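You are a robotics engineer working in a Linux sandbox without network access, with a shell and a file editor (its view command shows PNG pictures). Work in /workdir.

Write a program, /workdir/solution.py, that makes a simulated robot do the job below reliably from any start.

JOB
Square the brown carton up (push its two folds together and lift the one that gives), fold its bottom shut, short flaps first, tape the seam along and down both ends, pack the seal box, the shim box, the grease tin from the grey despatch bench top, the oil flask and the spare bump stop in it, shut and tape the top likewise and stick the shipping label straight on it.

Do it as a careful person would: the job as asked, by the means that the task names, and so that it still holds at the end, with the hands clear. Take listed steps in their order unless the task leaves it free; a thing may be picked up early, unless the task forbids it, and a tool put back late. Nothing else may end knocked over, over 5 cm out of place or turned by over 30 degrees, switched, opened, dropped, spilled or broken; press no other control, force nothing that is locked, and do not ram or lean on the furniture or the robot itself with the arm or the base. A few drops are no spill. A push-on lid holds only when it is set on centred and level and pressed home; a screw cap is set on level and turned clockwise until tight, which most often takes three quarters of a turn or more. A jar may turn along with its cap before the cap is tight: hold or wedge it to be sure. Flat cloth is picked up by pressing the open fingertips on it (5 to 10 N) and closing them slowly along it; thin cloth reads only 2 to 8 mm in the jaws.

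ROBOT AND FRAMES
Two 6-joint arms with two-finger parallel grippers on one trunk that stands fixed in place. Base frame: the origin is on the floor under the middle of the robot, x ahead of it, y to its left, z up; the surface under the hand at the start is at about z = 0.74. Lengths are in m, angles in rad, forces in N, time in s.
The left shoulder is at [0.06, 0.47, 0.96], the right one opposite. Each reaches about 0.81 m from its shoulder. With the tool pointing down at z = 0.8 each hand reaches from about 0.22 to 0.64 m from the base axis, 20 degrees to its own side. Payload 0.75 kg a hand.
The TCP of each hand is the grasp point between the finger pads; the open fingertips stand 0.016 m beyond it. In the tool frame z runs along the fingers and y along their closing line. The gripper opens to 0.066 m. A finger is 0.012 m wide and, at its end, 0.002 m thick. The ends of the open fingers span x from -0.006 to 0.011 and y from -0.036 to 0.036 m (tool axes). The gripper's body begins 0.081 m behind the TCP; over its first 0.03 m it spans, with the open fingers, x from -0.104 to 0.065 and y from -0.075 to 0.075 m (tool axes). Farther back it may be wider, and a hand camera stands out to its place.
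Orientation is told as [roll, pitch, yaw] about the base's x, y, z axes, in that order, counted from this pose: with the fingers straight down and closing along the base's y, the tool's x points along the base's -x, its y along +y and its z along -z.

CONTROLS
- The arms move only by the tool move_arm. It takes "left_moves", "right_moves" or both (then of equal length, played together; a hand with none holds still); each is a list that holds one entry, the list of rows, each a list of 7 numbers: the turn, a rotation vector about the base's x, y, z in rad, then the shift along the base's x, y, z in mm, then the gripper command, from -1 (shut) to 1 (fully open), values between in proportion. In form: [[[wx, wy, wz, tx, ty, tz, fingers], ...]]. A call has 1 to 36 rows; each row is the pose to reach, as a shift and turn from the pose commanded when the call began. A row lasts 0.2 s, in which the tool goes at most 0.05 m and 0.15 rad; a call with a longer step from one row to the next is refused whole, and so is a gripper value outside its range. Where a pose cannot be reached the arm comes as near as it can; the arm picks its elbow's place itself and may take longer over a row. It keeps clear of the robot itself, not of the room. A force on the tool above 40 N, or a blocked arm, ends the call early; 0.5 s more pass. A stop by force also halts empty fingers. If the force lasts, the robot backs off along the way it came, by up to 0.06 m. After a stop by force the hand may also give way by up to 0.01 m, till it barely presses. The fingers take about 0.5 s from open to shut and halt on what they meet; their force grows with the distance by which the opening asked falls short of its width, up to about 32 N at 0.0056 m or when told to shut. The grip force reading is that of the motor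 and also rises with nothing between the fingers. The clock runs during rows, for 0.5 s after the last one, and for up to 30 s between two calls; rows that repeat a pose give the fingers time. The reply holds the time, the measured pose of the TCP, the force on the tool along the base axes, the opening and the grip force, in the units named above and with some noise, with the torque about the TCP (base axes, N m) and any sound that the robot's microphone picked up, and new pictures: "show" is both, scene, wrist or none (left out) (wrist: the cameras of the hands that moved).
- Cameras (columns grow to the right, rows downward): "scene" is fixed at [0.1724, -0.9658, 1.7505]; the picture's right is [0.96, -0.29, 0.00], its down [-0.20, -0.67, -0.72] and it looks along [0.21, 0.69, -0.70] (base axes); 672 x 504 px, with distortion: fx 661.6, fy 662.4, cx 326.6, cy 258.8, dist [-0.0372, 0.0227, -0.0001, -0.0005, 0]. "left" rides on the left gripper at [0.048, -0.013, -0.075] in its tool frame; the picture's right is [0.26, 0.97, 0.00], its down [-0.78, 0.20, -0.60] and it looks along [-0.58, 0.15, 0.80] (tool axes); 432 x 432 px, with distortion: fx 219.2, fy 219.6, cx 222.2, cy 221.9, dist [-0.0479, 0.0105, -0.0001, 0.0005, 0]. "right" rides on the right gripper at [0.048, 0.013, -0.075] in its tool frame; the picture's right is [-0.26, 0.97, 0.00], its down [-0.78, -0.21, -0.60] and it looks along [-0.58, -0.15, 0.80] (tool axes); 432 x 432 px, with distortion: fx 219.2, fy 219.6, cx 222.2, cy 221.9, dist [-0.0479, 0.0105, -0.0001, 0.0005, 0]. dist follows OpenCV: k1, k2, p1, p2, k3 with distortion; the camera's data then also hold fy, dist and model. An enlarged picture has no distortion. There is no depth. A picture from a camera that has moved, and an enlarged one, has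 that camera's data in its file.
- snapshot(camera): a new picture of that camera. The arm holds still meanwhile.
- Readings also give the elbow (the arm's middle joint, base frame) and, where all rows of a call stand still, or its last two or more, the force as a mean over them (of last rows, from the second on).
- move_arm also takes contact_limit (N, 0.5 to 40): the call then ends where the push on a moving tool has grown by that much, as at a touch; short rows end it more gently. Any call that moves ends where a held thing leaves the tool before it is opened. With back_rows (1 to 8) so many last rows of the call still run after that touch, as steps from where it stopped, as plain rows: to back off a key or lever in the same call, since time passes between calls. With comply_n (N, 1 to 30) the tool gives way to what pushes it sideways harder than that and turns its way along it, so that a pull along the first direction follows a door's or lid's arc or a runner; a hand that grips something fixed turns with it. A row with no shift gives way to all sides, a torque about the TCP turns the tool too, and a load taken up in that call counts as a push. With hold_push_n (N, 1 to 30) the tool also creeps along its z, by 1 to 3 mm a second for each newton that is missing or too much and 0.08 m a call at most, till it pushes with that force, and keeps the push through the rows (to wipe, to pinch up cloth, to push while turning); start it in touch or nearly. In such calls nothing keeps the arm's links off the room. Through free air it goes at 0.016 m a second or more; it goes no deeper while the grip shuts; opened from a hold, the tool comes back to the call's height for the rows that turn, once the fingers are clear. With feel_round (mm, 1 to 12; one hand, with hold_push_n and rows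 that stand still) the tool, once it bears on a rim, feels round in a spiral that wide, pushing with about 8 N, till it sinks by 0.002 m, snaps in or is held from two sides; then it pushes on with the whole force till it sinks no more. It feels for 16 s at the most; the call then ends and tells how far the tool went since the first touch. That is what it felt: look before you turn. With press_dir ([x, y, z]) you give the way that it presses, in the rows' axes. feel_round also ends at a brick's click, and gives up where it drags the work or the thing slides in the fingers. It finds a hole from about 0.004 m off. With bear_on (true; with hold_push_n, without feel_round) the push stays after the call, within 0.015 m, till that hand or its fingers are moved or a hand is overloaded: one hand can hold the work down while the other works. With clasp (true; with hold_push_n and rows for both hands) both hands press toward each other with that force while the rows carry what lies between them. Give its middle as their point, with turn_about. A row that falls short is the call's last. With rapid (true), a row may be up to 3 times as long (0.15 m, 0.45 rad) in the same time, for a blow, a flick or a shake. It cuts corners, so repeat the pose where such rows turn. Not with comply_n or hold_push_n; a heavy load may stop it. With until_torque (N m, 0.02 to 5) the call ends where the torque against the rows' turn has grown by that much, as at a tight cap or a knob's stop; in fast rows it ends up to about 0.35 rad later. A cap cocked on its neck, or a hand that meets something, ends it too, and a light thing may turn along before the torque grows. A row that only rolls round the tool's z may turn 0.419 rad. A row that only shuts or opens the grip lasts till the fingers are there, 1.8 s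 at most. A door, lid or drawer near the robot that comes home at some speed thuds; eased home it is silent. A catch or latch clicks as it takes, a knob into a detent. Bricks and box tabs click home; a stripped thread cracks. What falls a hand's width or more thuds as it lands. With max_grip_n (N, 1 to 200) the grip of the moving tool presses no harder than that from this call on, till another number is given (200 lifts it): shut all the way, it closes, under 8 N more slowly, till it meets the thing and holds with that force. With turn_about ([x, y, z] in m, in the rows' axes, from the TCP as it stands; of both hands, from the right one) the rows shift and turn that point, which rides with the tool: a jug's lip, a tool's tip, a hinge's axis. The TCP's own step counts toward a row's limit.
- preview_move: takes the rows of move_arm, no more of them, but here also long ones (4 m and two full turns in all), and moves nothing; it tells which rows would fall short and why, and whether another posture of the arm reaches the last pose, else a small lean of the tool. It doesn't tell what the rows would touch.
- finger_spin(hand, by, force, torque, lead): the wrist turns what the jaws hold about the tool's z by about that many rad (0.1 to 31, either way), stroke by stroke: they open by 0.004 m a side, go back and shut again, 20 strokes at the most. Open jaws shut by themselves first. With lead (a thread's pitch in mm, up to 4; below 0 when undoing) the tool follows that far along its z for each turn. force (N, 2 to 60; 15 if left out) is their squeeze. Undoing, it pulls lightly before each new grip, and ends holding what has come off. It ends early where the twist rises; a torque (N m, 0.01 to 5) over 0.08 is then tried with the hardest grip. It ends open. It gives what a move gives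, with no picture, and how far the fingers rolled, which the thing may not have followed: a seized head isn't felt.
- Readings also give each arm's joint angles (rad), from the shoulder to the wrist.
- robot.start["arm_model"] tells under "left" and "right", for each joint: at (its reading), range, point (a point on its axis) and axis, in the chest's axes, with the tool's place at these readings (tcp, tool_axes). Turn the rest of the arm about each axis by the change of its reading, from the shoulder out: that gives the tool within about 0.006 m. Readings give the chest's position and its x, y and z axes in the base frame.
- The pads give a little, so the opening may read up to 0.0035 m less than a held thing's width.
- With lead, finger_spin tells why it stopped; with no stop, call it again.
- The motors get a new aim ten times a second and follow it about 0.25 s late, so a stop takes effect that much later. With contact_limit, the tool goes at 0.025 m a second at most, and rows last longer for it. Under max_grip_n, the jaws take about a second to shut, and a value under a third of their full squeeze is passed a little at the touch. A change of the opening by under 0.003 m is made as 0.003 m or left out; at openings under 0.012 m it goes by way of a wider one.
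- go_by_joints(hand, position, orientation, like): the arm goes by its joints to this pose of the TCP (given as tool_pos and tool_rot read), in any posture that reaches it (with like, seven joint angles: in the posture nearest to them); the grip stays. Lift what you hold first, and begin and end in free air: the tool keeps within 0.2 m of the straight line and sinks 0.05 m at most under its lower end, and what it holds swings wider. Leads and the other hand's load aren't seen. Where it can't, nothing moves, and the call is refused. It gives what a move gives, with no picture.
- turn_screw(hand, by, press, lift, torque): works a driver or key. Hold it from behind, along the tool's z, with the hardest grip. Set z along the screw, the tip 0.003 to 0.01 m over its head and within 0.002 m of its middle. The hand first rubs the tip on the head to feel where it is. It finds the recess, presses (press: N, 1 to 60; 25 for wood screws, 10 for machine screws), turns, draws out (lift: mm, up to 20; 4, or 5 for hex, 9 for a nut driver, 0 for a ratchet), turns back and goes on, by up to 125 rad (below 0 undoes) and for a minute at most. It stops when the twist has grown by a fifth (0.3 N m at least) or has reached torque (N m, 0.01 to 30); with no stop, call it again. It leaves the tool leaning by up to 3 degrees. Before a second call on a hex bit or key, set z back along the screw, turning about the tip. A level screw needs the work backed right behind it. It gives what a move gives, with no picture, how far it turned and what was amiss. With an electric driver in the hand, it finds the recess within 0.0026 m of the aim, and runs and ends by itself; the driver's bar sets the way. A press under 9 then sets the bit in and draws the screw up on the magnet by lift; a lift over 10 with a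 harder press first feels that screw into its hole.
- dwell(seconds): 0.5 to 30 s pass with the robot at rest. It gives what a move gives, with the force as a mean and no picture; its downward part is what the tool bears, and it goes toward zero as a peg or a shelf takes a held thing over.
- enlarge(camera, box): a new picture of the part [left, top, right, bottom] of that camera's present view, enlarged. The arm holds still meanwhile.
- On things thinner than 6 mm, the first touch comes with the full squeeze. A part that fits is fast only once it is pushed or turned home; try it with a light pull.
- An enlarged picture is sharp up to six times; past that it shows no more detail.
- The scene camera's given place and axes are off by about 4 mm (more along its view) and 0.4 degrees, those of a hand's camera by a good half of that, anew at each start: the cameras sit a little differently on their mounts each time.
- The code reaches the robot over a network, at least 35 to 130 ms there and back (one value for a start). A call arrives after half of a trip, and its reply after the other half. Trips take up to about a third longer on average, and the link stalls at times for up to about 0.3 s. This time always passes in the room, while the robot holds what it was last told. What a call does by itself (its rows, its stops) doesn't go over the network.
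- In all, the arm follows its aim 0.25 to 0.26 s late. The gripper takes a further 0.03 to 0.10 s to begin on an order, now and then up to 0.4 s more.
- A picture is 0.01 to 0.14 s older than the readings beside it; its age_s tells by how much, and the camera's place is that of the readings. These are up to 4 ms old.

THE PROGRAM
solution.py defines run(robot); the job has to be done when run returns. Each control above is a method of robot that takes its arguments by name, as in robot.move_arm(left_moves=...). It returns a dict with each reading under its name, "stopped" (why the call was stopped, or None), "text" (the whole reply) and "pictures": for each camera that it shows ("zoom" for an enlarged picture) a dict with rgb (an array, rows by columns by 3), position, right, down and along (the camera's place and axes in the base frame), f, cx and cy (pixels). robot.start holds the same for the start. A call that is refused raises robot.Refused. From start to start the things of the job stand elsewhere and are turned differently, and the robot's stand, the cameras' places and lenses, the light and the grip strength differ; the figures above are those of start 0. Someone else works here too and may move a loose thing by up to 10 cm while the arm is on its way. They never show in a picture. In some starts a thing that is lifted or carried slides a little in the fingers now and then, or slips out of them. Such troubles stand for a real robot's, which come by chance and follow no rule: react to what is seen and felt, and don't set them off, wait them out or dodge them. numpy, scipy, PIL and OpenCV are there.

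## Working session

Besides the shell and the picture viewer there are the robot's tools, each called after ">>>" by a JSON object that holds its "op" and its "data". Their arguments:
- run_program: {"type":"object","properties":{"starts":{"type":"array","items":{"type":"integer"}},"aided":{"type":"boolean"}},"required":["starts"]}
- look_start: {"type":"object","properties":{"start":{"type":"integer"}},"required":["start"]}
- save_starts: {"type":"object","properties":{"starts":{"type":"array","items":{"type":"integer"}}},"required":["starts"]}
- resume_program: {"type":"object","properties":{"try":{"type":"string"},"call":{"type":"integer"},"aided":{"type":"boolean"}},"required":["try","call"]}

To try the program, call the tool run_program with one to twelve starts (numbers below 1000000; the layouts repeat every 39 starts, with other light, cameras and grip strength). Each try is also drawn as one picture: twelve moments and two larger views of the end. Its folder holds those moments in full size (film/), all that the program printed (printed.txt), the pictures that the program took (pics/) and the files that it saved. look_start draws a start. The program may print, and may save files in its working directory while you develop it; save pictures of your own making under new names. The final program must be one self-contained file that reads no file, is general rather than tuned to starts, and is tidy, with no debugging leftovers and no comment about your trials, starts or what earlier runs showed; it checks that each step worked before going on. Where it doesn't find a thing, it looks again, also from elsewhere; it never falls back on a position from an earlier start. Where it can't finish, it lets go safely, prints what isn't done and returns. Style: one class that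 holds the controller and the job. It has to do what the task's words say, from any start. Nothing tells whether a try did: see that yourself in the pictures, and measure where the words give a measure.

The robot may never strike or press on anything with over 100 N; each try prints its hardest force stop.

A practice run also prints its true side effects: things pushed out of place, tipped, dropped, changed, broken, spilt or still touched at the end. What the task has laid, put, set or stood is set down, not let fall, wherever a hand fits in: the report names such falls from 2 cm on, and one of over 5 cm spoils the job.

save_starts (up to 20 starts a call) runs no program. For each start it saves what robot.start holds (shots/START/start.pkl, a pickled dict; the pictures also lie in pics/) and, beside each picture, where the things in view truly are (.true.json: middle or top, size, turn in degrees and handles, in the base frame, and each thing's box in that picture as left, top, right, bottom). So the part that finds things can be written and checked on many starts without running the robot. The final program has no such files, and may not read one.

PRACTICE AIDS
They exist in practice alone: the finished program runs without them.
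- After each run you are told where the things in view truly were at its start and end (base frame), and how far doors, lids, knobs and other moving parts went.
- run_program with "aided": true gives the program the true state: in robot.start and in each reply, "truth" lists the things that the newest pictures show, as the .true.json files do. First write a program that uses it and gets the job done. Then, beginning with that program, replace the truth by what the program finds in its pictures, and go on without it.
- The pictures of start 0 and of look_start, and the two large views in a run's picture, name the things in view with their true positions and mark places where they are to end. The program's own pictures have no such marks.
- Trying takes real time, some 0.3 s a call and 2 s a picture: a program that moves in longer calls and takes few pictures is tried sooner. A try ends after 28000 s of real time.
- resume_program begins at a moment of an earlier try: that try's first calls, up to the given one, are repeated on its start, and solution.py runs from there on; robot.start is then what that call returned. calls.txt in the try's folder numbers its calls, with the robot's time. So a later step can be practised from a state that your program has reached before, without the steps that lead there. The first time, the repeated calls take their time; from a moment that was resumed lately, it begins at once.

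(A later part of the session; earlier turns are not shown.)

```bash
cd /workdir; cat src/a_poses.py src/c_motion.py
```

```text
# ---------------------------------------------------------------- poses of the hands at work


def at_left_fold(fold, x, z, dip):
    """The left fingertips on the bench as a stop for the flat carton's left fold."""
    return fold @ tip_pose([x - 0.006 * np.sin(dip), 0, z + 0.006 * np.cos(dip)], slope(X, dip), X)


def at_right_fold(fold, corner, gap, lift=0.0):
    """The right fingertips against the right fold, which has risen with the walls."""
    spot = [LENGTH + WIDTH * np.cos(corner) + gap + 0.005, 0, WIDTH * np.sin(corner) + lift + 0.0015]
    return fold @ tip_pose(spot, slope(-X, 74 * DEG), -Z)


def hooked(fold, corner, push=0.0, lift=0.0):
    """The right hand with one finger on either side of the risen fold."""
    dip = 68 * DEG
    spot = np.array([LENGTH + WIDTH * np.cos(corner) - 0.066 / np.sin(dip) - push, 0, 2 * CARD + WIDTH * np.sin(corner) + lift])
    return fold @ tip_pose(spot + 0.033 * np.array([np.sin(dip), 0, -np.cos(dip)]), slope(-X, dip), -Y)


def on_blank(hand, folds, x):
    """The way of an open hand that rides on the flat carton, x from its left fold."""

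    def way(across):
        return [leaned(hand, fold @ tip_pose([x, 0, 0.015], slope([SIDE[hand], across, 0], 68 * DEG), -Z)) for fold in folds]

    return way(easiest(hand, way, (0.6, 0, -0.6, -1.5)))


def at_end_wall(hand, carton, spot, tilt, gap=0.0, roll=1):
    """Open fingertips on the hand's own end wall, in line with a spot inside the carton."""
    reach = LENGTH / 2 + CARD + gap + 0.006 * abs(np.sin(tilt))
    return carton @ tip_pose(spot - SIDE[hand] * reach * X, slope(SIDE[hand] * X, tilt), -roll * Z)


def standing_up(tube, place):
    """The way of the lying carton through the air on to its far flaps at a place."""
    way, start = [tube], tube @ pose(axes=rot(-X * np.pi / 2))
    for angle in np.linspace(0, np.pi / 2, 7):
        frame = blend(start, place, angle / (np.pi / 2)) @ pose(axes=rot(X * (np.pi / 2 - angle)))
        frame[2, 3] = TABLE + (WIDTH / 2 + CARD) * np.cos(angle) + ON_FLAPS * np.sin(angle)
        way.append(shifted(frame, 0.02 * Z))
    return way + [frame]


def turning_over(start, end):
    """The way of the carton from its open flaps onto its shut end, rolling in the air."""
    middle = at_height(end, 0.185)
    rolled = round(np.arctan2(start[2, 1], start[2, 2]) / (np.pi / 2)) * 90
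    way = [start, shifted(start, 0.02 * Z)] + [middle @ pose(axes=rot(X * roll * DEG)) for roll in range(rolled, 181, 18)]
    end = end @ pose(axes=rot(X * np.pi))
    return way + [blend(way[-1], shifted(end, 0.015 * Z), share) for share in (0.33, 0.67, 1)] + [end]


def on_flap(side, angle, radius, lean, press=0.0):
    """A spot on the outer face of an upper flap (0 to 3), and a tool's z and x there."""
    out, short = heading((side - 1) * np.pi / 2), side % 2
    z, x = -np.sin(lean) * out - np.cos(lean) * Z, np.sin(lean) * Z - np.cos(lean) * out
    run, face = np.cos(angle) * Z - np.sin(angle) * out, np.cos(angle) * out + np.sin(angle) * Z
    crease = out * (LENGTH if short else WIDTH) / 2 + Z * CREASE[short]
    return crease + radius * run + face * (CARD + 0.006 * abs(x @ face) - press), z, x


def round_flap(hand, carton, angle=0.0, back=0.0):
    """The hand round its own end of the upright long flap that is nearer to the robot."""
    spot = on_flap(0, angle, 0.04, 0, CARD / 2)[0] - 0.09 * SIDE[hand] * X
    return carton @ tip_pose(spot, rot(-X * angle) @ slope(SIDE[hand] * X, 58 * DEG), -Z) @ pose(-back * Z)


def on_lid(hand, carton):
    """An open hand on top of the shut carton."""
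    x, towards = {"left": (-0.106, -5), "right": (0.098, 155)}[hand]
    return carton @ tip_pose([x, 0, ON_END + 0.003], slope(heading(towards * DEG), 65 * DEG), -Z)


def inside_long_flap(hand, carton, degrees, rise=0.0):
    """The shut left hand against the inner face of the nearer long flap, the right hand against the farther one."""
    apart, radius = np.interp(degrees, [5, 25], [0, 0.02]), np.interp(degrees, [30, 65], [0.066, 0.082])
    spot = on_flap(1 - SIDE[hand], degrees * DEG, radius, 0, CARD + 0.005)[0] + [-apart * SIDE[hand], 0, rise]
    return leaned(hand, carton @ tip_pose(spot, slope(SIDE[hand] * X, 68 * DEG), -Z))


def on_short_flap(hand, carton, angles, press=0.0):
    """The shut hand's way on its short flap, tilted so that its rail slips in between the long flaps."""

    def way(roll, angles=(0, 90, 158), press=0.0):
        frames, tilt = [], rot(X * 25 * DEG)
        for degrees in angles:
            radius, lean = np.interp(degrees, [100, 150], [0.058, 0.066]), np.interp(degrees, [105, 150], [18, 0]) * DEG
            spot, z, x = on_flap(2 + SIDE[hand], degrees * DEG, radius, lean, press)
            frames.append(carton @ tip_pose(spot + 0.035 * Y, tilt @ z, tilt @ rot(z * roll * DEG) @ x))
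        return frames

    return way(easiest(hand, way, (0, 25, -25, 40, -40)), angles, press)


def bending(side, carton, degrees, rest):
    """The force that bends an upper flap so far from the angle at which it rests."""
    face = np.cos(degrees * DEG) * heading((side - 1) * np.pi / 2) + np.sin(degrees * DEG) * Z
    return -np.interp(degrees - rest, [0, 12, 40], [0, 2.4, 3.8]) * carton[:3, :3] @ face


def on_long_flap(hand, carton, degrees, press=0.0):
    """The shut right hand on its long flap; the open left hand on its own, and at last astride the seam."""
    angle = degrees * DEG
    if hand == "right":
        spot, z, _ = on_flap(0, angle, 0.056, 12 * DEG, press + 0.004 * np.cos(angle))
        return carton @ tip_pose(spot + 0.005 * X, rot(Y * 25 * DEG) @ z, -X)
    roll = rot(-X * np.interp(degrees, [0, 55, 90], [5, 25, 0]) * DEG)
    spot = on_flap(2, angle, 0.054, 0, press)[0] - 0.006 * np.cos(angle) * np.array([0, np.cos(angle), np.sin(angle)])
    return carton @ pose(spot - 0.026 * X - 0.033 * roll[:, 1], roll @ axes(slope(X, 53 * DEG), -Z)) @ pose(-FINGERTIP)


def beside_seam(carton, press):
    """The left hand on the shut carton, clear of the tape gun's track."""
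    return carton @ tip_pose([-0.03, 0.064, ON_END + 0.003 - press], slope(-Y, 55 * DEG), -Y)


def gun_frame(carton, x, z, dip):
    """The tape gun in the seam's plane with its roller at x, z of the carton, pointing along the seam and dipping."""
    return carton @ pose([x, 0, z], axes(-Y, slope(X, dip * DEG))) @ pose(-ROLLER)


def gun_grasp(lean, x=-0.042, z=0.025):
    """The tool across the handle, in the tape gun's frame."""
    return pose([x, -0.0165, z], axes(slope(X, (90 - lean) * DEG), X))


def hand_axes(lean, tilt):
    """A tool that points down, leans back about its closing line and tilts sideways (degrees)."""
    return rot(X * tilt * DEG) @ axes(slope(X, (90 - lean) * DEG), -X)


def into_slot(carton, name, held=None):
    """The way of the tool down to an item's place in the carton, for an item held at that frame of the tool.

    The hand is tilted and weaves, so that the fingers, the low and the high end of its rail pass the flaps' edges in turn.
    """
    (x, y, z), lean = SLOTS[name]
    turn, half = hand_axes(lean, 24 * np.sign(y)), np.array(THINGS[name][:3]) * [1, 1, 0.5]
    held = pose(FINGERTIP, hand_axes(lean, 0).T) @ pose(-half[2] * Z) if held is None else held
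    points = apply(held, CUBE * half + half[2] * Z) @ turn.T
    end = np.array([x - points[:, 0].mean(), y - turn[1] @ FINGERTIP, z + 0.002 - CREASE[1] - points[:, 2].min()])
    rail = ON_FLAPS + 0.083 * turn[2, 2]
    weave = [(-0.01, ON_FLAPS + 0.06), (-0.01, ON_FLAPS + 0.015), (0.011, rail + 0.058), (0.011, rail + 0.022),
             (-0.011, rail + 0.002), (-0.011, rail - 0.036), (0, end[2] + 0.008), (0, end[2])]
    return [carton @ pose([end[0], end[1] + aside * np.sign(y), max(height, end[2])], turn) for aside, height in weave]


def pinching(frame, point, dip, swing):
    """A hand with one finger under and one over a sheet that slopes by dip, swung aside in that plane (degrees)."""
    return frame @ pose(point, axes(slope(X, dip * DEG), Y) @ rot(Y * swing * DEG)) @ pose(-FINGERTIP)


def peeling(label, swing):
    """The left hand's way to the label's edge that overhangs the feeder, and up from there."""
    return [pinching(label, [x, 0, z], 20, swing) for x, z in ((-0.085, 0.075), (-0.045, 0.075), (-0.055, 0.095), (-0.075, 0.155))]


def laying(carton, swing):
    """The left hand's way down to the carton with the drooping label, and away from it."""
    stations = (-0.029, 0.14), (-0.029, 0.09), (-0.029, 0.06), (-0.037, 0.04), (-0.044, 0.02), (-0.047, 0.008), (-0.073, 0.014), (-0.13, 0.06)
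    return [pinching(carton, [x, LABEL_Y, ON_END + z], 25, swing) for x, z in stations]


def dabbing(carton, x, y, z):
    """The shut right hand over a spot of the label."""
    return carton @ tip_pose([x, LABEL_Y + y, ON_END + z], slope([-0.3, 1, 0], 65 * DEG), X)


# ---------------------------------------------------------------- the room that the work needs


def sweep(poses, points):
    """Middles and radii of balls that cover these hand poses and carton points, and the arms' least margin."""
    middles, radii, least = [np.reshape(points, (-1, 3))], [np.zeros(np.size(points) // 3)], np.inf
    for hand, frame in poses:
        joints, margin = joints_for(hand, frame)
        balls = arm_balls(hand, joints)
        middles, radii, least = middles + [balls[0]], radii + [balls[1]], min(least, margin)
    return np.concatenate(middles), np.concatenate(radii), least


def clasps(frame, spot, tilt):
    return [(hand, at_end_wall(hand, frame, spot, tilt * DEG, 0.025, -1)) for hand in SIDE]


def squaring(fold):
    poses = [("left", at_left_fold(fold, -0.01, 0, dip * DEG)) for dip in (51, 66)] + [("right", at_right_fold(fold, 0, 0.012))]
    poses += [("right", hooked(fold, degrees * DEG, -0.02)) for degrees in (20, 135)]
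    points = [carton_points(lying(fold, corner), corner) for corner in np.array([2, 130]) * DEG]
    return sweep(poses + clasps(lying(fold, np.pi / 2), STANDING_SPOT, 0), points)


def taping(place):
    poses, held, low = [], gun_grasp(GUN_LEAN), at_height(place, ON_END)
    for carton in (low, at_height(place, ON_FLAPS)):
        poses += [(hand, round_flap(hand, carton)) for hand in SIDE]
        poses += [(hand, on_long_flap(hand, carton, degrees)) for hand in SIDE for degrees in (0, 55, 90)]
        poses += [("left", beside_seam(carton, 0)), ("right", gun_frame(carton, 0.14, 0, 90) @ held)]
        poses += [("right", gun_frame(carton, x, z, dip) @ held) for x, z, dip in ((0.14, 0.1, 90), (-0.145, 0.06, 35), (-0.14, 0, 35), (-0.16, 0, 56))]
    gun = [apply(gun_frame(low, x, 0, dip), GUN_BALLS[:, :3] + [0.02, 0.04, 0]) for x, dip in ((0.14, 90), (-0.16, 56))]
    return sweep(poses, np.concatenate([carton_points(low, flaps=np.r_[OPEN, SHUT]), *gun]))


def packing(place):
    low, high = at_height(place, ON_END), at_height(place, ON_FLAPS)
    poses = [("left", frame) for name in SLOTS for frame in into_slot(low, name)[3::4]]
    poses += [(hand, frame) for hand in SIDE for carton in (low, high) for frame in on_short_flap(hand, carton, (0, 150))]
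    way = turning_over(low, low)
    poses += clasps(high, STANDING_SPOT, 8) + clasps(way[-1], TURNING_SPOT, -25) + clasps(way[7], TURNING_SPOT, 0)
    return sweep(poses, carton_points(low, flaps=np.r_[OPEN, SHUT]))


class Packer:
    """Moves the two arms, looks through the cameras and does the job."""

    def __init__(self, robot):
        self.robot = robot
        self.state = dict(robot.start)
        self.errors = {camera: np.zeros(18) for camera in CAMERAS}
        self.way = {hand: np.zeros(6) for hand in SIDE}
        self.grip = {hand: 1.0 for hand in SIDE}
        self.goal = {hand: self.tool(hand) for hand in SIDE}
        self.aim, self.command, self.places, self.held = {}, {}, {}, {}
        self.upset = self.barred = self.jammed = False
        self.blocks = {"bench": (pose([0.7, 0, 0.37]), [0.48, 2, 0.37]), "stand": (pose([-0.2, 0, 0.415]), [0.383, 0.61, 0.415]),
                       "board": board(pose([0.53, -0.15, TABLE]), 0.45), "unseen": (pose([0.45, -0.2, TABLE]), [0.3, 0.7, 0.085])}
        self.blocks.update({hand + " shoulder": (pose(shoulder(hand) - 0.04 * Z), [0.055, 0.055, 0.09]) for hand in SIDE})
        self.rest_free(SIDE)
        self.mount = {hand: inverse(self.reading(hand)) @ camera_pose(robot.start["pictures"][hand]) for hand in SIDE}
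        self.grey = {camera: np.float32([140, 145, 155]) for camera in CAMERAS}

    # ------------------------------------------------------------ readings

    def call(self, name, **arguments):
        reply = getattr(self.robot, name)(**arguments)
        self.state.update(reply)
        return reply

    def reading(self, hand):
        turn = Rotation.from_euler("xyz", self.state[hand + "_tool_rot"]).as_matrix()
        return pose(self.state[hand + "_tool_pos"], turn @ TOOL_DOWN)

    def joints(self, hand):
        return joints_for(hand, self.reading(hand))[0]

    def tool(self, hand):
        """Where the tool truly is."""
        return true_pose(hand, self.errors[hand], self.joints(hand))

    def posture(self, hand, frame, near=np.zeros(6)):
        """Joint readings at which the tool is truly at frame, and their margin."""
        errors = self.errors[hand]
        joints, margin = joints_for(hand, inverse(arm_foot(hand, errors)) @ frame, near)
        return joints - errors[:6], margin

    def solve(self, hand, frame, near):
        joints, margin = self.posture(hand, frame, near)
        if margin < -0.1:
            raise Trouble(f"the {hand} arm cannot reach {frame[:3, 3].round(2)}")
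        return joints

    # ------------------------------------------------------------ moving

    def rest_free(self, hands):
        """These hands touch nothing, so their readings tell where their commands lie."""
        for hand in hands:
            self.aim[hand] = self.joints(hand)
            self.command[hand] = forward(hand, self.aim[hand] + lag(hand, self.aim[hand], self.way[hand]))

    def play(self, rows, grip, **options):
        """Sends the arms through rows of joint angles."""
        self.grip.update(grip or {})
        for first in range(0, len(next(iter(rows.values()))), 36):
            moves = {}
            for hand in rows:
                start, steps = self.command[hand], []
                for joints in rows[hand][first:first + 36]:
                    self.way[hand] = np.clip(self.way[hand] + (joints - self.aim[hand]) / 0.002, -1, 1)
                    step = difference(self.command[hand], forward(hand, joints + lag(hand, joints, self.way[hand])))
                    step /= max(1, np.linalg.norm(step[:3]) / 0.049, np.linalg.norm(step[3:]) / 0.148)
                    self.aim[hand], self.command[hand] = joints, nudged(self.command[hand], step)
                    step = difference(start, self.command[hand])
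                    steps.append(np.r_[step[3:], 1000 * step[:3], self.grip[hand]].tolist())
                moves[hand + "_moves"] = [steps]
            reply = self.call("move_arm", **moves, **options)
            if reply["stopped"]:
                for hand in SIDE:
                    self.aim[hand], self.command[hand] = self.joints(hand), self.reading(hand)
                    self.goal[hand] = self.tool(hand)
                raise Trouble(f"a move was stopped ({reply['stopped']})")
            self.rest_free([hand for hand in rows if f"{hand} hand out of reach" in reply["text"]])

    def move(self, speed=0.15, spin=0.6, grip=None, rest=1, free=(), options=None, **paths):
        """Takes each named hand along straight lines through its pose or poses, both in step.

        The hands in free touch nothing at the end.
        """
        paths = {hand: list(np.reshape(path, (-1, 4, 4))) for hand, path in paths.items()}
        legs = max([1] + [len(path) for path in paths.values()])
        for hand in grip or {}:
            paths.setdefault(hand, [self.goal[hand]] * legs)
        times, routes, rows = np.full(legs, 1e-3), {}, {}
        for hand, path in paths.items():
            routes[hand] = [true_pose(hand, self.errors[hand], self.aim[hand])] + path
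            steps = np.array([difference(a, b) for a, b in zip(routes[hand], path)])
            times = np.max([times, np.linalg.norm(steps[:, :3], axis=1) / speed,
                            np.linalg.norm(steps[:, 3:], axis=1) / spin], axis=0)
        clock = np.linspace(0, times.sum(), int(times.sum() / 0.2) + 2)[1:]
        marks = np.r_[np.interp(clock, np.r_[0, np.cumsum(times)], np.arange(legs + 1)), [legs] * rest]
        for hand, route in routes.items():
            joints, rows[hand] = self.aim[hand], []
            for mark in marks:
                leg = min(int(mark), legs - 1)
                joints = self.solve(hand, blend(route[leg], route[leg + 1], mark - leg), joints)
                rows[hand].append(joints)
        self.goal.update({hand: path[-1] for hand, path in paths.items()})
        self.play(rows, grip, **(options or {}))
        self.rest_free(free)

    def swing(self, grip=None, **targets):
        """Takes each named hand through free air by its joints to its pose."""
        ends, count = {}, 1
        self.goal.update(targets)
        for hand, frame in targets.items():
            start, end = self.aim[hand], self.solve(hand, frame, np.zeros(6))
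            way = [forward(hand, joints) for joints in np.linspace(start, end, 11)]
            steps = np.array([difference(a, b) for a, b in zip(way, way[1:])])
            count = max(count, 10 * np.linalg.norm(steps[:, :3], axis=1).max() / 0.045,
                        10 * np.linalg.norm(steps[:, 3:], axis=1).max() / 0.14, np.abs(end - start).max() / 0.2)
            ends[hand] = start, end
        rows = {hand: [*np.linspace(start, end, int(count) + 2)[1:], end] for hand, (start, end) in ends.items()}
        self.play(rows, grip)
        self.rest_free(targets)

    def balls(self, hand, joints):
        """Middles and radii of balls that cover an arm and what it holds."""
        load = []
        if hand in self.held:
            name, frame = self.held[hand]
            load = [[*apply(frame, ball[:3]), ball[3]] for ball in thing_balls(name)]
        middles, radii = arm_balls(hand, joints + self.errors[hand][:6], 0.033 * (self.grip[hand] + 1), load)
        return apply(arm_foot(hand, self.errors[hand]), middles), radii

    def clearance(self, hand, joints, other):
        """The gap between an arm and anything known on the bench or the other arm, at these joint angles of both."""
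        middles, radii = self.balls(hand, joints)
        others, sizes = self.balls(OTHER[hand], other)
        gaps = np.linalg.norm(middles[:, None] - others, axis=2).T - sizes[:, None] - 0.02
        return (np.vstack([gaps] + [block_gap(block, middles) for block in self.blocks.values()]) - radii).min()

    def travel(self, grip=None, margin=0.025, **targets):
        """Takes each named hand straight up, over whatever lies between, and straight down to its pose."""
        starts, ends = {}, {}
        ways = {hand: np.linspace(self.aim[hand], self.solve(hand, targets[hand], np.zeros(6)) if hand in targets else self.aim[hand], 15)
                for hand in SIDE}
        for hand, target in targets.items():
            best = None
            for up, down in sorted(np.ndindex(6, 6), key=sum):
                start = leaned(hand, shifted(self.goal[hand], 0.05 * up * Z)) if up else self.goal[hand]
                end = leaned(hand, shifted(target, 0.05 * down * Z)) if down else target
                if min(room(hand, [start]) if up else 0, room(hand, [end, target])) < -0.05:
                    continue
                way = np.linspace(self.solve(hand, start, self.aim[hand]), self.solve(hand, end, np.zeros(6)), 15)
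                gaps = np.array([self.clearance(hand, *both) for both in zip(way, ways[OTHER[hand]])])
                short = (np.minimum(margin, np.minimum(gaps[0] + RAMP, gaps[-1] + RAMP[::-1])) - gaps).max()
                lack = max(short, 0) + np.maximum(0.01 - gaps[[0, -1]], 0).sum() / 2
                if best is None or lack < best[0] - 0.001:
                    best = lack, short, start, end, way
                if lack == 0:
                    break
            if best is None or best[1] > margin:
                raise Trouble(f"the {hand} hand has no free way to {target[:3, 3].round(2)}")
            starts[hand], ends[hand], ways[hand] = best[2:]
        if any(starts[hand] is not self.goal[hand] for hand in targets):
            self.move(free=targets, speed=0.2, rest=0, **starts)
        self.swing(grip, **ends)
        if any(ends[hand] is not targets[hand] for hand in targets):
            self.move(free=targets, **targets)

    def offset(self, hand):
        """Where the tool is, counted from its goal."""
        return (self.tool(hand) - self.goal[hand])[:3, 3]

    def settle(self, *hands):
        """Brings hands that touch nothing exactly to their goals."""
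        for _ in range(2):
            off = [hand for hand in hands if np.linalg.norm(self.offset(hand)) > 0.002]
            if off:
                self.move(free=off, **{hand: self.goal[hand] for hand in off})

    def back_off(self, hand, distance):
        return leaned(hand, self.goal[hand] @ pose(-distance * Z))

    def raised(self, hand, height):
        return leaned(hand, shifted(self.goal[hand], height * Z))

    def span(self):
        """The distance between the two hands' fingertips."""
        return np.linalg.norm(apply(self.tool("left"), FINGERTIP) - apply(self.tool("right"), FINGERTIP))

    def opening(self, hand):
        return self.state[hand + "_opening"]
```

```bash
cd /workdir; cat src/f_carton.py src/g_tape.py
```

```text
    # ------------------------------------------------------------ squaring the carton

    def left_fold(self):
        return self.carton @ inverse(lying(np.eye(4), self.corner))

    def drag_way(self, aim):
        """The flat carton's way to where its left fold shall lie: turning early or late, as keeps it clear of things."""
        middle = pose([(LENGTH + WIDTH) / 2, 0, 0])
        start = self.left_fold() @ middle
        change = difference(start, aim @ middle)
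        ways = [[nudged(start, change * np.repeat([share**early, share ** (1 / early)], 3)) @ inverse(middle)
                 for share in np.linspace(0, 1, 9)] for early in (1, 2, 0.5)]

        def crowding(way):
            points = np.concatenate([carton_points(lying(fold, 0), 0) for fold in way])
            return sum(np.maximum(0.015 - block_gap(self.blocks[name], points), 0).sum() for name in ("tape gun", "label", "board"))

        return min(ways, key=crowding)

    def press_along(self, grip=1, **paths):
        """Presses the fingertips on a thing and draws it along their paths, leading on by as much as the soft arms trail."""
        press = {"hold_push_n": 3}
        self.travel(grip=dict.fromkeys(paths, grip), **{hand: leaned(hand, shifted(path[0], 0.04 * Z)) for hand, path in paths.items()})
        self.move(speed=0.05, free=paths, **{hand: shifted(path[0], 0.006 * Z) for hand, path in paths.items()})
        self.move(speed=0.015, rest=10, options=press, **{hand: path[0] for hand, path in paths.items()})
        first = {hand: self.offset(hand) for hand in paths}
        self.move(speed=0.06, spin=0.3, options=press, **{hand: path[1:] for hand, path in paths.items()})
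        self.move(speed=0.04, options=press, **{hand: [shifted(path[-1], (first[hand] - self.offset(hand)) * [1, 1, 0]), path[-1]]
                                                for hand, path in paths.items()})
        self.move(free=paths, **{hand: self.raised(hand, 0.06) for hand in paths})

    def drag(self):
        """Slides the flat carton to the place for squaring, with both hands if the left one reaches it."""
        aim = self.fold_place
        for slack in (0.006, 0.008, 0.012, 0.016, 0.02):
            if self.suits(squaring, self.left_fold(), self.fold_place, slack):
                return
            way = self.drag_way(aim)
            paths = {"left": on_blank("left", way, 0.045), "right": on_blank("right", way, 0.33)}
            if min(-frame[2, 2] for frame in paths["left"]) < np.sin(55 * DEG):
                paths = {"right": on_blank("right", way, 0.21)}
                self.withdraw("left")
            self.press_along(**paths)
            self.note_carton(lying(way[-1], self.corner), self.corner, self.flaps)
            self.locate(corner=0.02, flaps=0.01)
            aim = beyond(aim, self.left_fold(), self.fold_place)
        raise Trouble("the flat carton could not be slid to its place")

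    def open_blank(self, force):
        """Pushes the two folds together and lifts the right one, until the walls stay a little open."""
        fold = self.left_fold()
        steep = max(range(55, 69), key=lambda dip: dip - 1e3 * max(0.12 - self.posture("left", at_left_fold(fold, 0, 0, dip * DEG))[1], 0))

        def folds(degrees, push, gap=0.0, lift=0.0):
            dip, down = np.interp(degrees, [30, 70], [steep, 51]) * DEG, (lift == 0) * 3 * Z
            return dict(left=pressed("left", at_left_fold(fold, -gap, lift, dip), push * fold[:3, 0] - 2 * down),
                        right=pressed("right", at_right_fold(fold, degrees * DEG, gap, lift), -push * fold[:3, 0] - (degrees == 0) * down))

        self.travel(grip={"left": 1, "right": 1}, **folds(0, 0, 0.01, 0.06))
        self.move(free=SIDE, **folds(0, 0, 0.01, 0.012))
        self.settle(*SIDE)
        self.move(speed=0.015, **folds(0, 0, 0.01))
        self.move(speed=0.03, **folds(0, 8))
        flat = self.span()
        for degrees, share in ((5, 0.9), (8, 1), (18, 0.8), (30, 0.6)):
            self.move(speed=0.04, **folds(degrees, share * force))
        opened = self.span() < flat - 0.008
        for degrees, push in ((45, 6), (60, 4.5), (75, 3.5)) if opened else ():
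            self.move(speed=0.05, **folds(degrees, push))
        end = 25 * opened
        self.move(speed=0.06, **folds(end, 0, 0, 0.002))
        self.move(speed=0.1, free=SIDE, **folds(end, 0, 0.03, 0.03))
        self.note_carton(lying(fold, (2 + 16 * opened) * DEG), (2 + 16 * opened) * DEG, self.flaps)
        self.locate(corner=0.2, flaps=0.02)

    def overbend(self):
        """Pushes the walls over, well past square, so that they spring back to about square."""
        fold, rest, dip = self.left_fold(), self.corner / DEG, 51 * DEG

        def arc(start, end, rise=0.0):
            return [hooked(fold, degrees * DEG, np.interp(degrees, [55, 92, 135], [0.006, -0.008, -0.022]),
                           np.interp(degrees, [30, 70, 88, 135], [0.003, 0, -0.012, -0.009]) + rise * (135 - degrees) / 45)
                    for degrees in np.linspace(start, end, 8)[1:]]

        self.travel(grip={"left": 1, "right": 1}, left=at_left_fold(fold, -0.02, 0.04, dip), right=hooked(fold, self.corner, -0.02, 0.05))
        self.move(free=SIDE, left=at_left_fold(fold, -0.012, 0.008, dip), right=hooked(fold, self.corner, -0.02))
        self.move(speed=0.015, left=[at_left_fold(fold, x, 0, dip) for x in (-0.008, 0.002)],
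                  right=[hooked(fold, self.corner, push) for push in (-0.01, 0.004)])
        self.move(speed=0.08, right=arc(rest, 92))
        self.move(free=["left"], left=[at_left_fold(fold, x, z, dip) for x, z in ((-0.02, 0.008), (-0.07, 0.08), (-0.14, 0.18))])
        self.move(speed=0.06, right=arc(92, 135))
        self.call("dwell", seconds=10)
        self.move(speed=0.08, right=arc(135, 90, 0.024))
        self.move(free=["right"], right=hooked(fold, 90 * DEG, -0.05, 0.07))
        self.note_carton(lying(fold, np.pi / 2), np.pi / 2, self.flaps)
        self.locate(corner=0.25, flaps=0.02)

    def square(self):
        for force in (14, 18, 14, 22):
            if self.corner < 10 * DEG:
                self.drag()
                self.open_blank(force)
            if 10 * DEG <= self.corner < 68 * DEG:
                self.overbend()
            if self.corner >= 68 * DEG:
                return
        raise Trouble("the carton does not stay square")

    # ------------------------------------------------------------ carrying the carton between both hands

    def clasping(self, hand, way, spot, steepest):
        """The hand's roll and tilts along the carton's way that keep it best within reach and clear of things."""
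        tilts, best = np.arange(-steepest, steepest + 1, 4) * DEG, (np.inf,)
        blocks = [block for name, block in self.blocks.items() if name != "carton"]
        for roll in (1, -1):
            costs, paths, before = np.zeros(len(tilts)), [[] for _ in tilts], None
            for k, frame in enumerate(way):
                gap = 0.025 if k in (0, len(way) - 1) else 0.0
                joints, margins = map(np.array, zip(*[joints_for(hand, at_end_wall(hand, frame, spot, tilt, gap, roll)) for tilt in tilts]))
                middles, radii = map(np.array, zip(*[arm_balls(hand, angles) for angles in joints]))
                clear = np.min([block_gap(block, middles) - radii for block in blocks], axis=(0, 2))
                own = block_gap(carton_block(frame, np.pi / 2, self.flaps), middles + gap * SIDE[hand] * frame[:3, 0]) - radii
                steps = np.zeros((len(tilts), len(tilts))) if before is None else ((joints[:, None] - before) ** 2).sum(axis=2)
                steps = steps**2 + costs + 20 * (tilts[:, None] - tilts) ** 2
                costs = steps.min(axis=1) + 100 * np.maximum(0.3 - margins, 0) ** 2 + 2e4 * np.maximum(0.025 - clear, 0) ** 2
                costs += 4 * tilts**2
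                costs += 5e4 * np.maximum(0.006 - own[radii > 0.015].reshape(len(tilts), -1).min(axis=1), 0) ** 2
                paths, before = [paths[j] + [tilt] for j, tilt in zip(steps.argmin(axis=1), tilts)], joints
            best = min(best, (costs.min(), roll, paths[costs.argmin()]))
        return best[1:]

    def carry(self, way, spot, steepest):
        """Takes the carton along the way, clasped at three points of its end walls; the hand that stands squarer is shut."""
        grips = {hand: self.clasping(hand, way, spot, steepest) for hand in SIDE}
        shut = min(SIDE, key=lambda hand: np.abs(grips[hand][1]).max())
        clasp = dict(hold_push_n=6, clasp=True)

        def hands(part, gap=0.0, force=0.0, skew=0.0):
            return {hand: np.array([pressed(hand, at_end_wall(hand, frame, spot + skew * spot[1] * X, tilt, gap + 0.033 * abs(skew), roll),
                                            force * SIDE[hand] * frame[:3, 0])
                                    for frame, tilt in zip(way, tilts)])[part] for hand, (roll, tilts) in grips.items()}

        def check():
            if abs(self.span() - LENGTH - 0.01) > 0.02:
                raise Trouble("the carton is not between the hands")

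        skew = 1 / np.tan(self.corner)
        self.travel(grip={shut: -1, OTHER[shut]: 1}, **hands(0, 0.024, 0, skew))
        self.move(free=SIDE, **hands(0, 0.01, 0, skew))
        self.move(speed=0.02, rest=0, **hands(0, 0.002, 0, skew))
        self.move(speed=0.02, rest=0, **hands(0, 0, 8, skew / 2))
        self.move(rest=10, options=clasp, **hands(0, 0, 8))
        check()
        self.postures = list({round(frame[2, 2]): frame for frame in way if np.abs(frame[2, :3]).max() > 0.999}.values())
        self.blocks["carton"] = pose([*way[-1][:2, 3], TABLE]), np.array([0.17, 0.17, 0.27])
        self.move(speed=0.1, spin=0.5, rest=0, options=clasp, **hands(slice(1, -1), 0, 8))
        self.move(speed=0.02, options=clasp, **hands(-1, 0, 8))
        check()
        self.move(speed=0.06, free=SIDE, **hands(-1, 0.024))

    def stand_up(self):
        """Stands the squared carton on its top flaps; the open tube slips from hands that tilt much."""
        if self.carton[2, 2] < 0.5:
            self.square()
            way = standing_up(self.carton, self.pack_place)
            self.carry(way, STANDING_SPOT, 12)
            self.note_carton(way[-1], (self.corner + np.pi / 2) / 2, self.flaps)
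            self.locate(corner=0.15)

    def tow(self, way):
        """Draws the open carton over the bench by one of its long flaps."""
        angle = self.flaps[0]
        self.travel(grip={"left": 1, "right": 1}, **{hand: round_flap(hand, way[0], angle, 0.065) for hand in SIDE})
        self.move(speed=0.08, free=SIDE, **{hand: round_flap(hand, way[0], angle) for hand in SIDE})
        self.move(grip={"left": -1, "right": -1}, rest=6, options={"max_grip_n": 12})
        self.move(speed=0.06, spin=0.3, **{hand: [round_flap(hand, frame, angle) for frame in way[1:]] for hand in SIDE})
        self.move(grip={"left": 0, "right": 0}, rest=3)
        self.move(free=SIDE, **{hand: self.back_off(hand, 0.065) for hand in SIDE})

    def shift(self, work, place):
        """Slides the standing carton to the place for some work, unless it stands well enough.

        Each further go aims beyond the place by as much as the last one fell short.
        """
        aim = place = at_height(place, self.carton[2, 3] - TABLE)
        for slack in (0.006, 0.009, 0.013, 0.02):
            if self.suits(work, self.carton, place, slack):
                return
            if 15 * DEG < self.flaps[0] < 75 * DEG:
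                self.spread_long_flaps()
            way = [blend(self.carton, aim, share) for share in np.linspace(0, 1, 7)]
            if self.flaps[0] > 75 * DEG:
                self.press_along(**{hand: [on_lid(hand, frame) for frame in way] for hand in SIDE})
            else:
                self.tow(way)
            self.note_carton(place, self.corner, self.flaps)
            self.locate(flaps=0.03)
            aim = beyond(aim, self.carton, place)
        raise Trouble("the carton could not be set at its place")

    def turn_over(self):
        """Turns the carton from its open flaps onto its taped bottom."""
        if self.flaps[4] < 1:
            if self.carton[2, 2] > 0.5:
                self.shift(packing, self.pack_place)
            way = turning_over(self.carton, shifted(self.pack_place, -0.005 * X))
            turned = self.carton[2, 2] < -0.5
            if not turned:
                self.carry(way, TURNING_SPOT, 28)
            self.note_carton((self.carton if turned else way[-1]) @ pose(axes=rot(X * np.pi)), np.pi / 2, np.r_[OPEN, SHUT])
        self.locate(corner=0.03, flaps=0.1)
        self.withdraw("right")

    # ------------------------------------------------------------ folding the flaps

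    def spread_long_flaps(self):
        """Bends both long flaps a little outward, since they bar the short ones if they lean in at all."""
        begin = np.clip(max(self.flaps[0], self.flaps[2]) / DEG + 22, 20, 65)

        def hands(*stations):
            return {hand: np.squeeze([inside_long_flap(hand, self.carton, *station) for station in stations]) for hand in SIDE}

        self.travel(grip={"left": -1, "right": -1}, **hands((begin, 0.05)))
        self.move(speed=0.08, free=SIDE, **hands((begin, 0)))
        self.move(speed=0.05, rest=12, **hands((0, 0), (-32, 0)))
        self.move(speed=0.08, free=SIDE, **hands((12, 0), (12, 0.05)))
        self.flaps[[0, 2]] = -12 * DEG
        self.locate(flaps=[0.1, 0.04, 0.1, 0.04])

    def fold_short_flaps(self):
        """Holds both short flaps far down in the carton for a while, so that they spring back to about level."""
        if self.barred or max(self.flaps[0], self.flaps[2]) > (-6 if self.flaps[4] > 1 else 8) * DEG:
            self.spread_long_flaps()
        begin = min(self.flaps[1], self.flaps[3], 60 * DEG) / DEG

        def hands(angles, press=0.0):
            return {hand: [pressed(hand, frame, bending(2 + SIDE[hand], self.carton, degrees, begin))
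                           for degrees, frame in zip(angles, on_short_flap(hand, self.carton, angles, press))] for hand in SIDE}

        self.travel(grip={"left": -1, "right": -1}, **{hand: path[0] for hand, path in hands([begin], -0.025).items()})
        self.move(free=SIDE, **hands([begin], -0.012))
        self.move(speed=0.04, **hands(np.linspace(begin, begin + 28, 4)))
        reached = [apply(on_short_flap(hand, self.carton, [begin + 28])[0], FINGERTIP) for hand in SIDE]
        self.barred = self.span() - np.linalg.norm(reached[0] - reached[1]) > 0.024
        if self.barred:
            raise Trouble("the short flaps do not give")
        self.move(speed=0.06, **hands(np.linspace(begin + 28, 158, 14)))
        self.call("dwell", seconds=12)
        self.move(speed=0.08, **{hand: on_short_flap(hand, self.carton, np.linspace(150, 70, 7)) for hand in SIDE})
        self.move(free=SIDE, **{hand: self.raised(hand, 0.08) for hand in SIDE})
        self.flaps[[1, 3]] = 87 * DEG
        self.locate(flaps=[0.05, 0.02, 0.05, 0.02])

    def fold_long_flaps(self):
        """Folds both long flaps down and leaves the left hand holding them."""
        carton, begin = self.carton, min(self.flaps[0], self.flaps[2]) / DEG

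        def hands(angles, press):
            return {hand: [pressed(hand, on_long_flap(hand, carton, degrees, press), bending(1 + SIDE[hand], carton, degrees, begin) * [1, 1, 0])
                           for degrees in angles] for hand in SIDE}

        self.travel(grip={"left": 1, "right": -1}, **{hand: path[0] for hand, path in hands([begin], -0.025).items()})
        self.move(free=SIDE, **hands([begin], -0.012))
        self.move(speed=0.03, **hands(np.linspace(begin, max(begin, 45), 5), 0.004))
        self.move(speed=0.035, **hands(np.linspace(max(begin, 45), 90, 6), 0.004))
        self.move(speed=0.03, left=on_long_flap("left", carton, 90, 0.012))
        self.move(free=["right"], right=[self.back_off("right", 0.04), shifted(self.back_off("right", 0.1), 0.03 * Z)])
        self.note_carton(carton, self.corner, np.r_[SHUT, self.flaps[4:]])
        self.jammed = (self.tool("left") - on_long_flap("left", carton, 90))[2, 3] > 0.012
        if not self.jammed:
            self.locate(["right"], 0.03, 0.02)
        if self.jammed or self.flaps[[0, 2]].min() < 80 * DEG:
            raise Trouble("the long flaps do not lie flat")

    # ------------------------------------------------------------ taping

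    def take_gun(self):
        """Raises the tape gun's handle in a light grip, so that it pivots to a steep lean in the fingers, then grips it hard."""

        def choose(place):
            blocks = self.around("tape gun")
            return max((gun_grasp(lean) for lean in (40, 35, 30, 25, 20)), key=lambda grasp: self.merit("right", place @ grasp, blocks))

        self.pick("tape gun", "right", choose, 12)
        self.gun_picked = self.places["tape gun"] @ inverse(self.held["right"][1])
        if not self.holds("right"):
            self.release("right", 0.02)
            raise Trouble("the tape gun was not gripped")
        pivot = (GUN_LEAN + 5) * DEG - np.arccos(-self.gun_picked[2, 2])
        self.move(speed=0.05, rest=3, right=self.raised("right", 0.19 * np.sin(pivot)))
        self.move(grip={"right": -1}, rest=6, options={"max_grip_n": 200})
        self.move(speed=0.08, free=["right"], right=self.raised("right", 0.12))
        self.held["right"] = "tape gun", inverse(gun_grasp(GUN_LEAN))

    def sight_gun(self):
        """Holds the tape gun over the carton's far end, and sees how it has come to sit in the fingers."""
        for station in ((0.16, 0.105), (0.13, 0.095), (0.18, 0.12)):
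            grasp = inverse(self.held["right"][1])
            self.travel(right=leaned("right", gun_frame(self.carton, *station, 90) @ grasp))
            views, tool = [self.picture("left"), self.picture("scene")], self.tool("right")
            x, score = fit_shape(views, [self.eye(view) for view in views], lambda x: tape_boxes(tool @ inverse(nudged(grasp, x))),
                                 ("tape", "red"), [0.008, 0.002, 0.005, 0.01, 0.25, 0.01])
            if score > 0.4:
                self.held["right"] = "tape gun", inverse(nudged(grasp, x))
                return score
        raise Trouble("the tape gun was not seen in the hand")

    def return_gun(self):
        """Lays the tape gun back; its head comes down first and turns it level in the fingers."""
        self.travel(right=leaned("right", shifted(self.gun_picked, 0.12 * Z)))
        self.move(free=["right"], right=shifted(self.gun_picked, 0.06 * Z))
        self.move(speed=0.03, right=self.gun_picked)
        self.held["right"] = "tape gun", inverse(self.gun_picked) @ self.places["tape gun"]
        self.release("right", 0.022)
        self.move(free=["right"], right=[self.back_off("right", 0.025), shifted(self.back_off("right", 0.025), 0.12 * Z)])

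    def roll(self, *stations, speed=0.04):
        """Takes the gun's roller through stations (x, z, dip, push along x, push along z) of the carton; gives where it got to."""
        gun = self.held["right"][1]
        self.move(speed=speed, right=[pressed("right", gun_frame(self.carton, x + 0.001 * along, z + 0.0005 * up, dip) @ inverse(gun),
                                              self.carton[:3, :3] @ [along, 0, up], apply(gun, ROLLER))
                                      for x, z, dip, along, up in stations])
        return apply(inverse(self.carton) @ self.tool("right") @ gun, ROLLER)

    def tape_far_end(self):
        """Rolls the tape up the far end, feeling for the wall and its edge, and on to the top."""
        self.move(speed=0.04, left=on_long_flap("left", self.carton, 90, 0.028))
        self.roll((AT_END + 0.022, AT_TOP + 0.025, 90, 0, 0), (AT_END + 0.018, 0.016, 90, 0, 0), speed=0.08)
        self.rest_free(["right"])
        wall = self.roll((AT_END + 0.005, 0.009, 90, 0, 0), (AT_END, 0.009, 90, -2.5, 0), speed=0.025)[0]
        self.roll((wall, 0.009, 90, -4.5, 0), (wall, 0.045, 90, -4.5, 0), speed=0.03)
        for z in np.arange(-0.012, 0.03, 0.005):
            if self.roll((wall, AT_TOP + z, 90, -3.5, 0), speed=0.03)[0] < wall - 0.018:
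                break
        else:
            raise Trouble("the roller did not get over the far edge")
        self.roll((wall - 0.027, AT_TOP, 88, 0, -7), speed=0.025)
        if self.roll((0.04, AT_TOP, 80, -1, -8))[0] > 0.075:
            raise Trouble("the roller does not run along the seam")

    def tape_near_end(self):
        """Rolls the tape on along the seam and down the near end, and cuts it there."""
        level = self.roll((-0.03, AT_TOP, 60, -1, -7), (-0.08, AT_TOP, 36, -1, -6.5), (-0.1, AT_TOP, 35, -1, -6.5))[2]
        for x in np.arange(-0.115, -0.165, -0.005):
            x, _, z = self.roll((x, AT_TOP, 35, -1, -6), speed=0.03)
            if z < level - 0.01:
                break
        else:
            raise Trouble("the roller did not get over the near edge")
        wall = self.roll((x, 0.044, 35, 1, 0), (x + 0.003, 0.044, 35, 3, 0), speed=0.03)[0]
        self.roll((wall, 0.044, 35, 5, 0), (wall, 0.016, 35, 5, 0), speed=0.03)
        self.roll((wall, 0.017, 56, 3.5, 0))
        self.roll((-0.16, 0.017, 56, 0, 0), (-0.162, 0.095, 56, 0, 0), (-0.07, 0.125, 66, 0, 0), speed=0.06)
        self.rest_free(["right"])

    def run_tape(self):
        """Tapes the seam and both ends, while the left hand holds the carton: astride the seam, then beside it."""
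        carton = self.carton
        self.tape_far_end()
        lifted = on_long_flap("left", carton, 90, -0.012)
        self.move(speed=0.06, free=["left"], left=[lifted, shifted(lifted, carton[:3, :3] @ [-0.02, 0, 0.028])])
        self.move(free=["left"], left=beside_seam(carton, -0.025))
        self.move(speed=0.05, left=beside_seam(carton, 0.024))
        self.tape_near_end()
        self.move(speed=0.06, free=["left"], left=[beside_seam(carton, -0.012), leaned("left", shifted(beside_seam(carton, 0), 0.08 * Z + 0.05 * carton[:3, 1]))])

    def tape_shares(self):
        """How much of the far end's upper part, of the seam and of the near end's upper part is seen to be taped."""
        carton, views = self.carton, []
        for hand, end in (("right", 1), ("left", -1)):
            target = apply(carton, [end * (LENGTH / 2 - 0.01), 0, ON_END - 0.01])
            places = [target + carton[:3, :3] @ [end * out, SIDE[hand] * aside, up]
                      for out, aside, up in ((0.17, 0.04, 0.17), (0.15, 0.1, 0.17), (0.12, 0.16, 0.17), (0.09, 0.16, 0.22))]
            views += self.look(hand, target, places)
        views.append(self.picture("scene"))
        down = np.linspace([LENGTH / 2 + CARD, 0, ON_END - 0.012], [LENGTH / 2 + CARD, 0, ON_END - 0.036], 6)
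        seam = np.linspace([-0.106, 0, ON_END], [0.106, 0, ON_END], 40)
        shares = []
        for line, normal in ((down, X), (seam, Z), (down * [-1, 1, 1], -X)):
            points = apply(carton, line[:, None] + np.array([-0.006, 0.006, -0.06, -0.05, 0.05, 0.06])[:, None] * Y)
            taped = np.zeros((len(line), 2), bool)
            for view in views:
                eye = self.eye(view)
                if unit(eye[:3, 3] - points[0, 0]) @ carton[:3, :3] @ normal > 0.15:
                    saturation = sample(view["saturation"], project(view, eye, points))
                    taped |= saturation[:, :2] > max(0.45, np.median(saturation[:, 2:]) + 0.1)
            shares.append(taped.all(axis=1).mean())
        return np.array(shares)

    def taped(self):
        return self.flaps[[0, 2]].min() > 75 * DEG and (self.tape_shares() >= [0.8, 0.92, 0.8]).all()

    def seal(self):
        """Folds the long flaps over the short ones and tapes them."""
        if self.taped():
            return
        if self.jammed:
            self.shift(packing, self.pack_place)
            self.fold_short_flaps()
        self.shift(taping, self.work_place)
        self.fold_long_flaps()
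        self.spot("tape gun")
        self.take_gun()
        self.sight_gun()
        self.run_tape()
        self.return_gun()
        self.locate(corner=0.03, flaps=0.02)
        if not self.taped():
            raise Trouble("the tape does not cover the seam and both ends")
```

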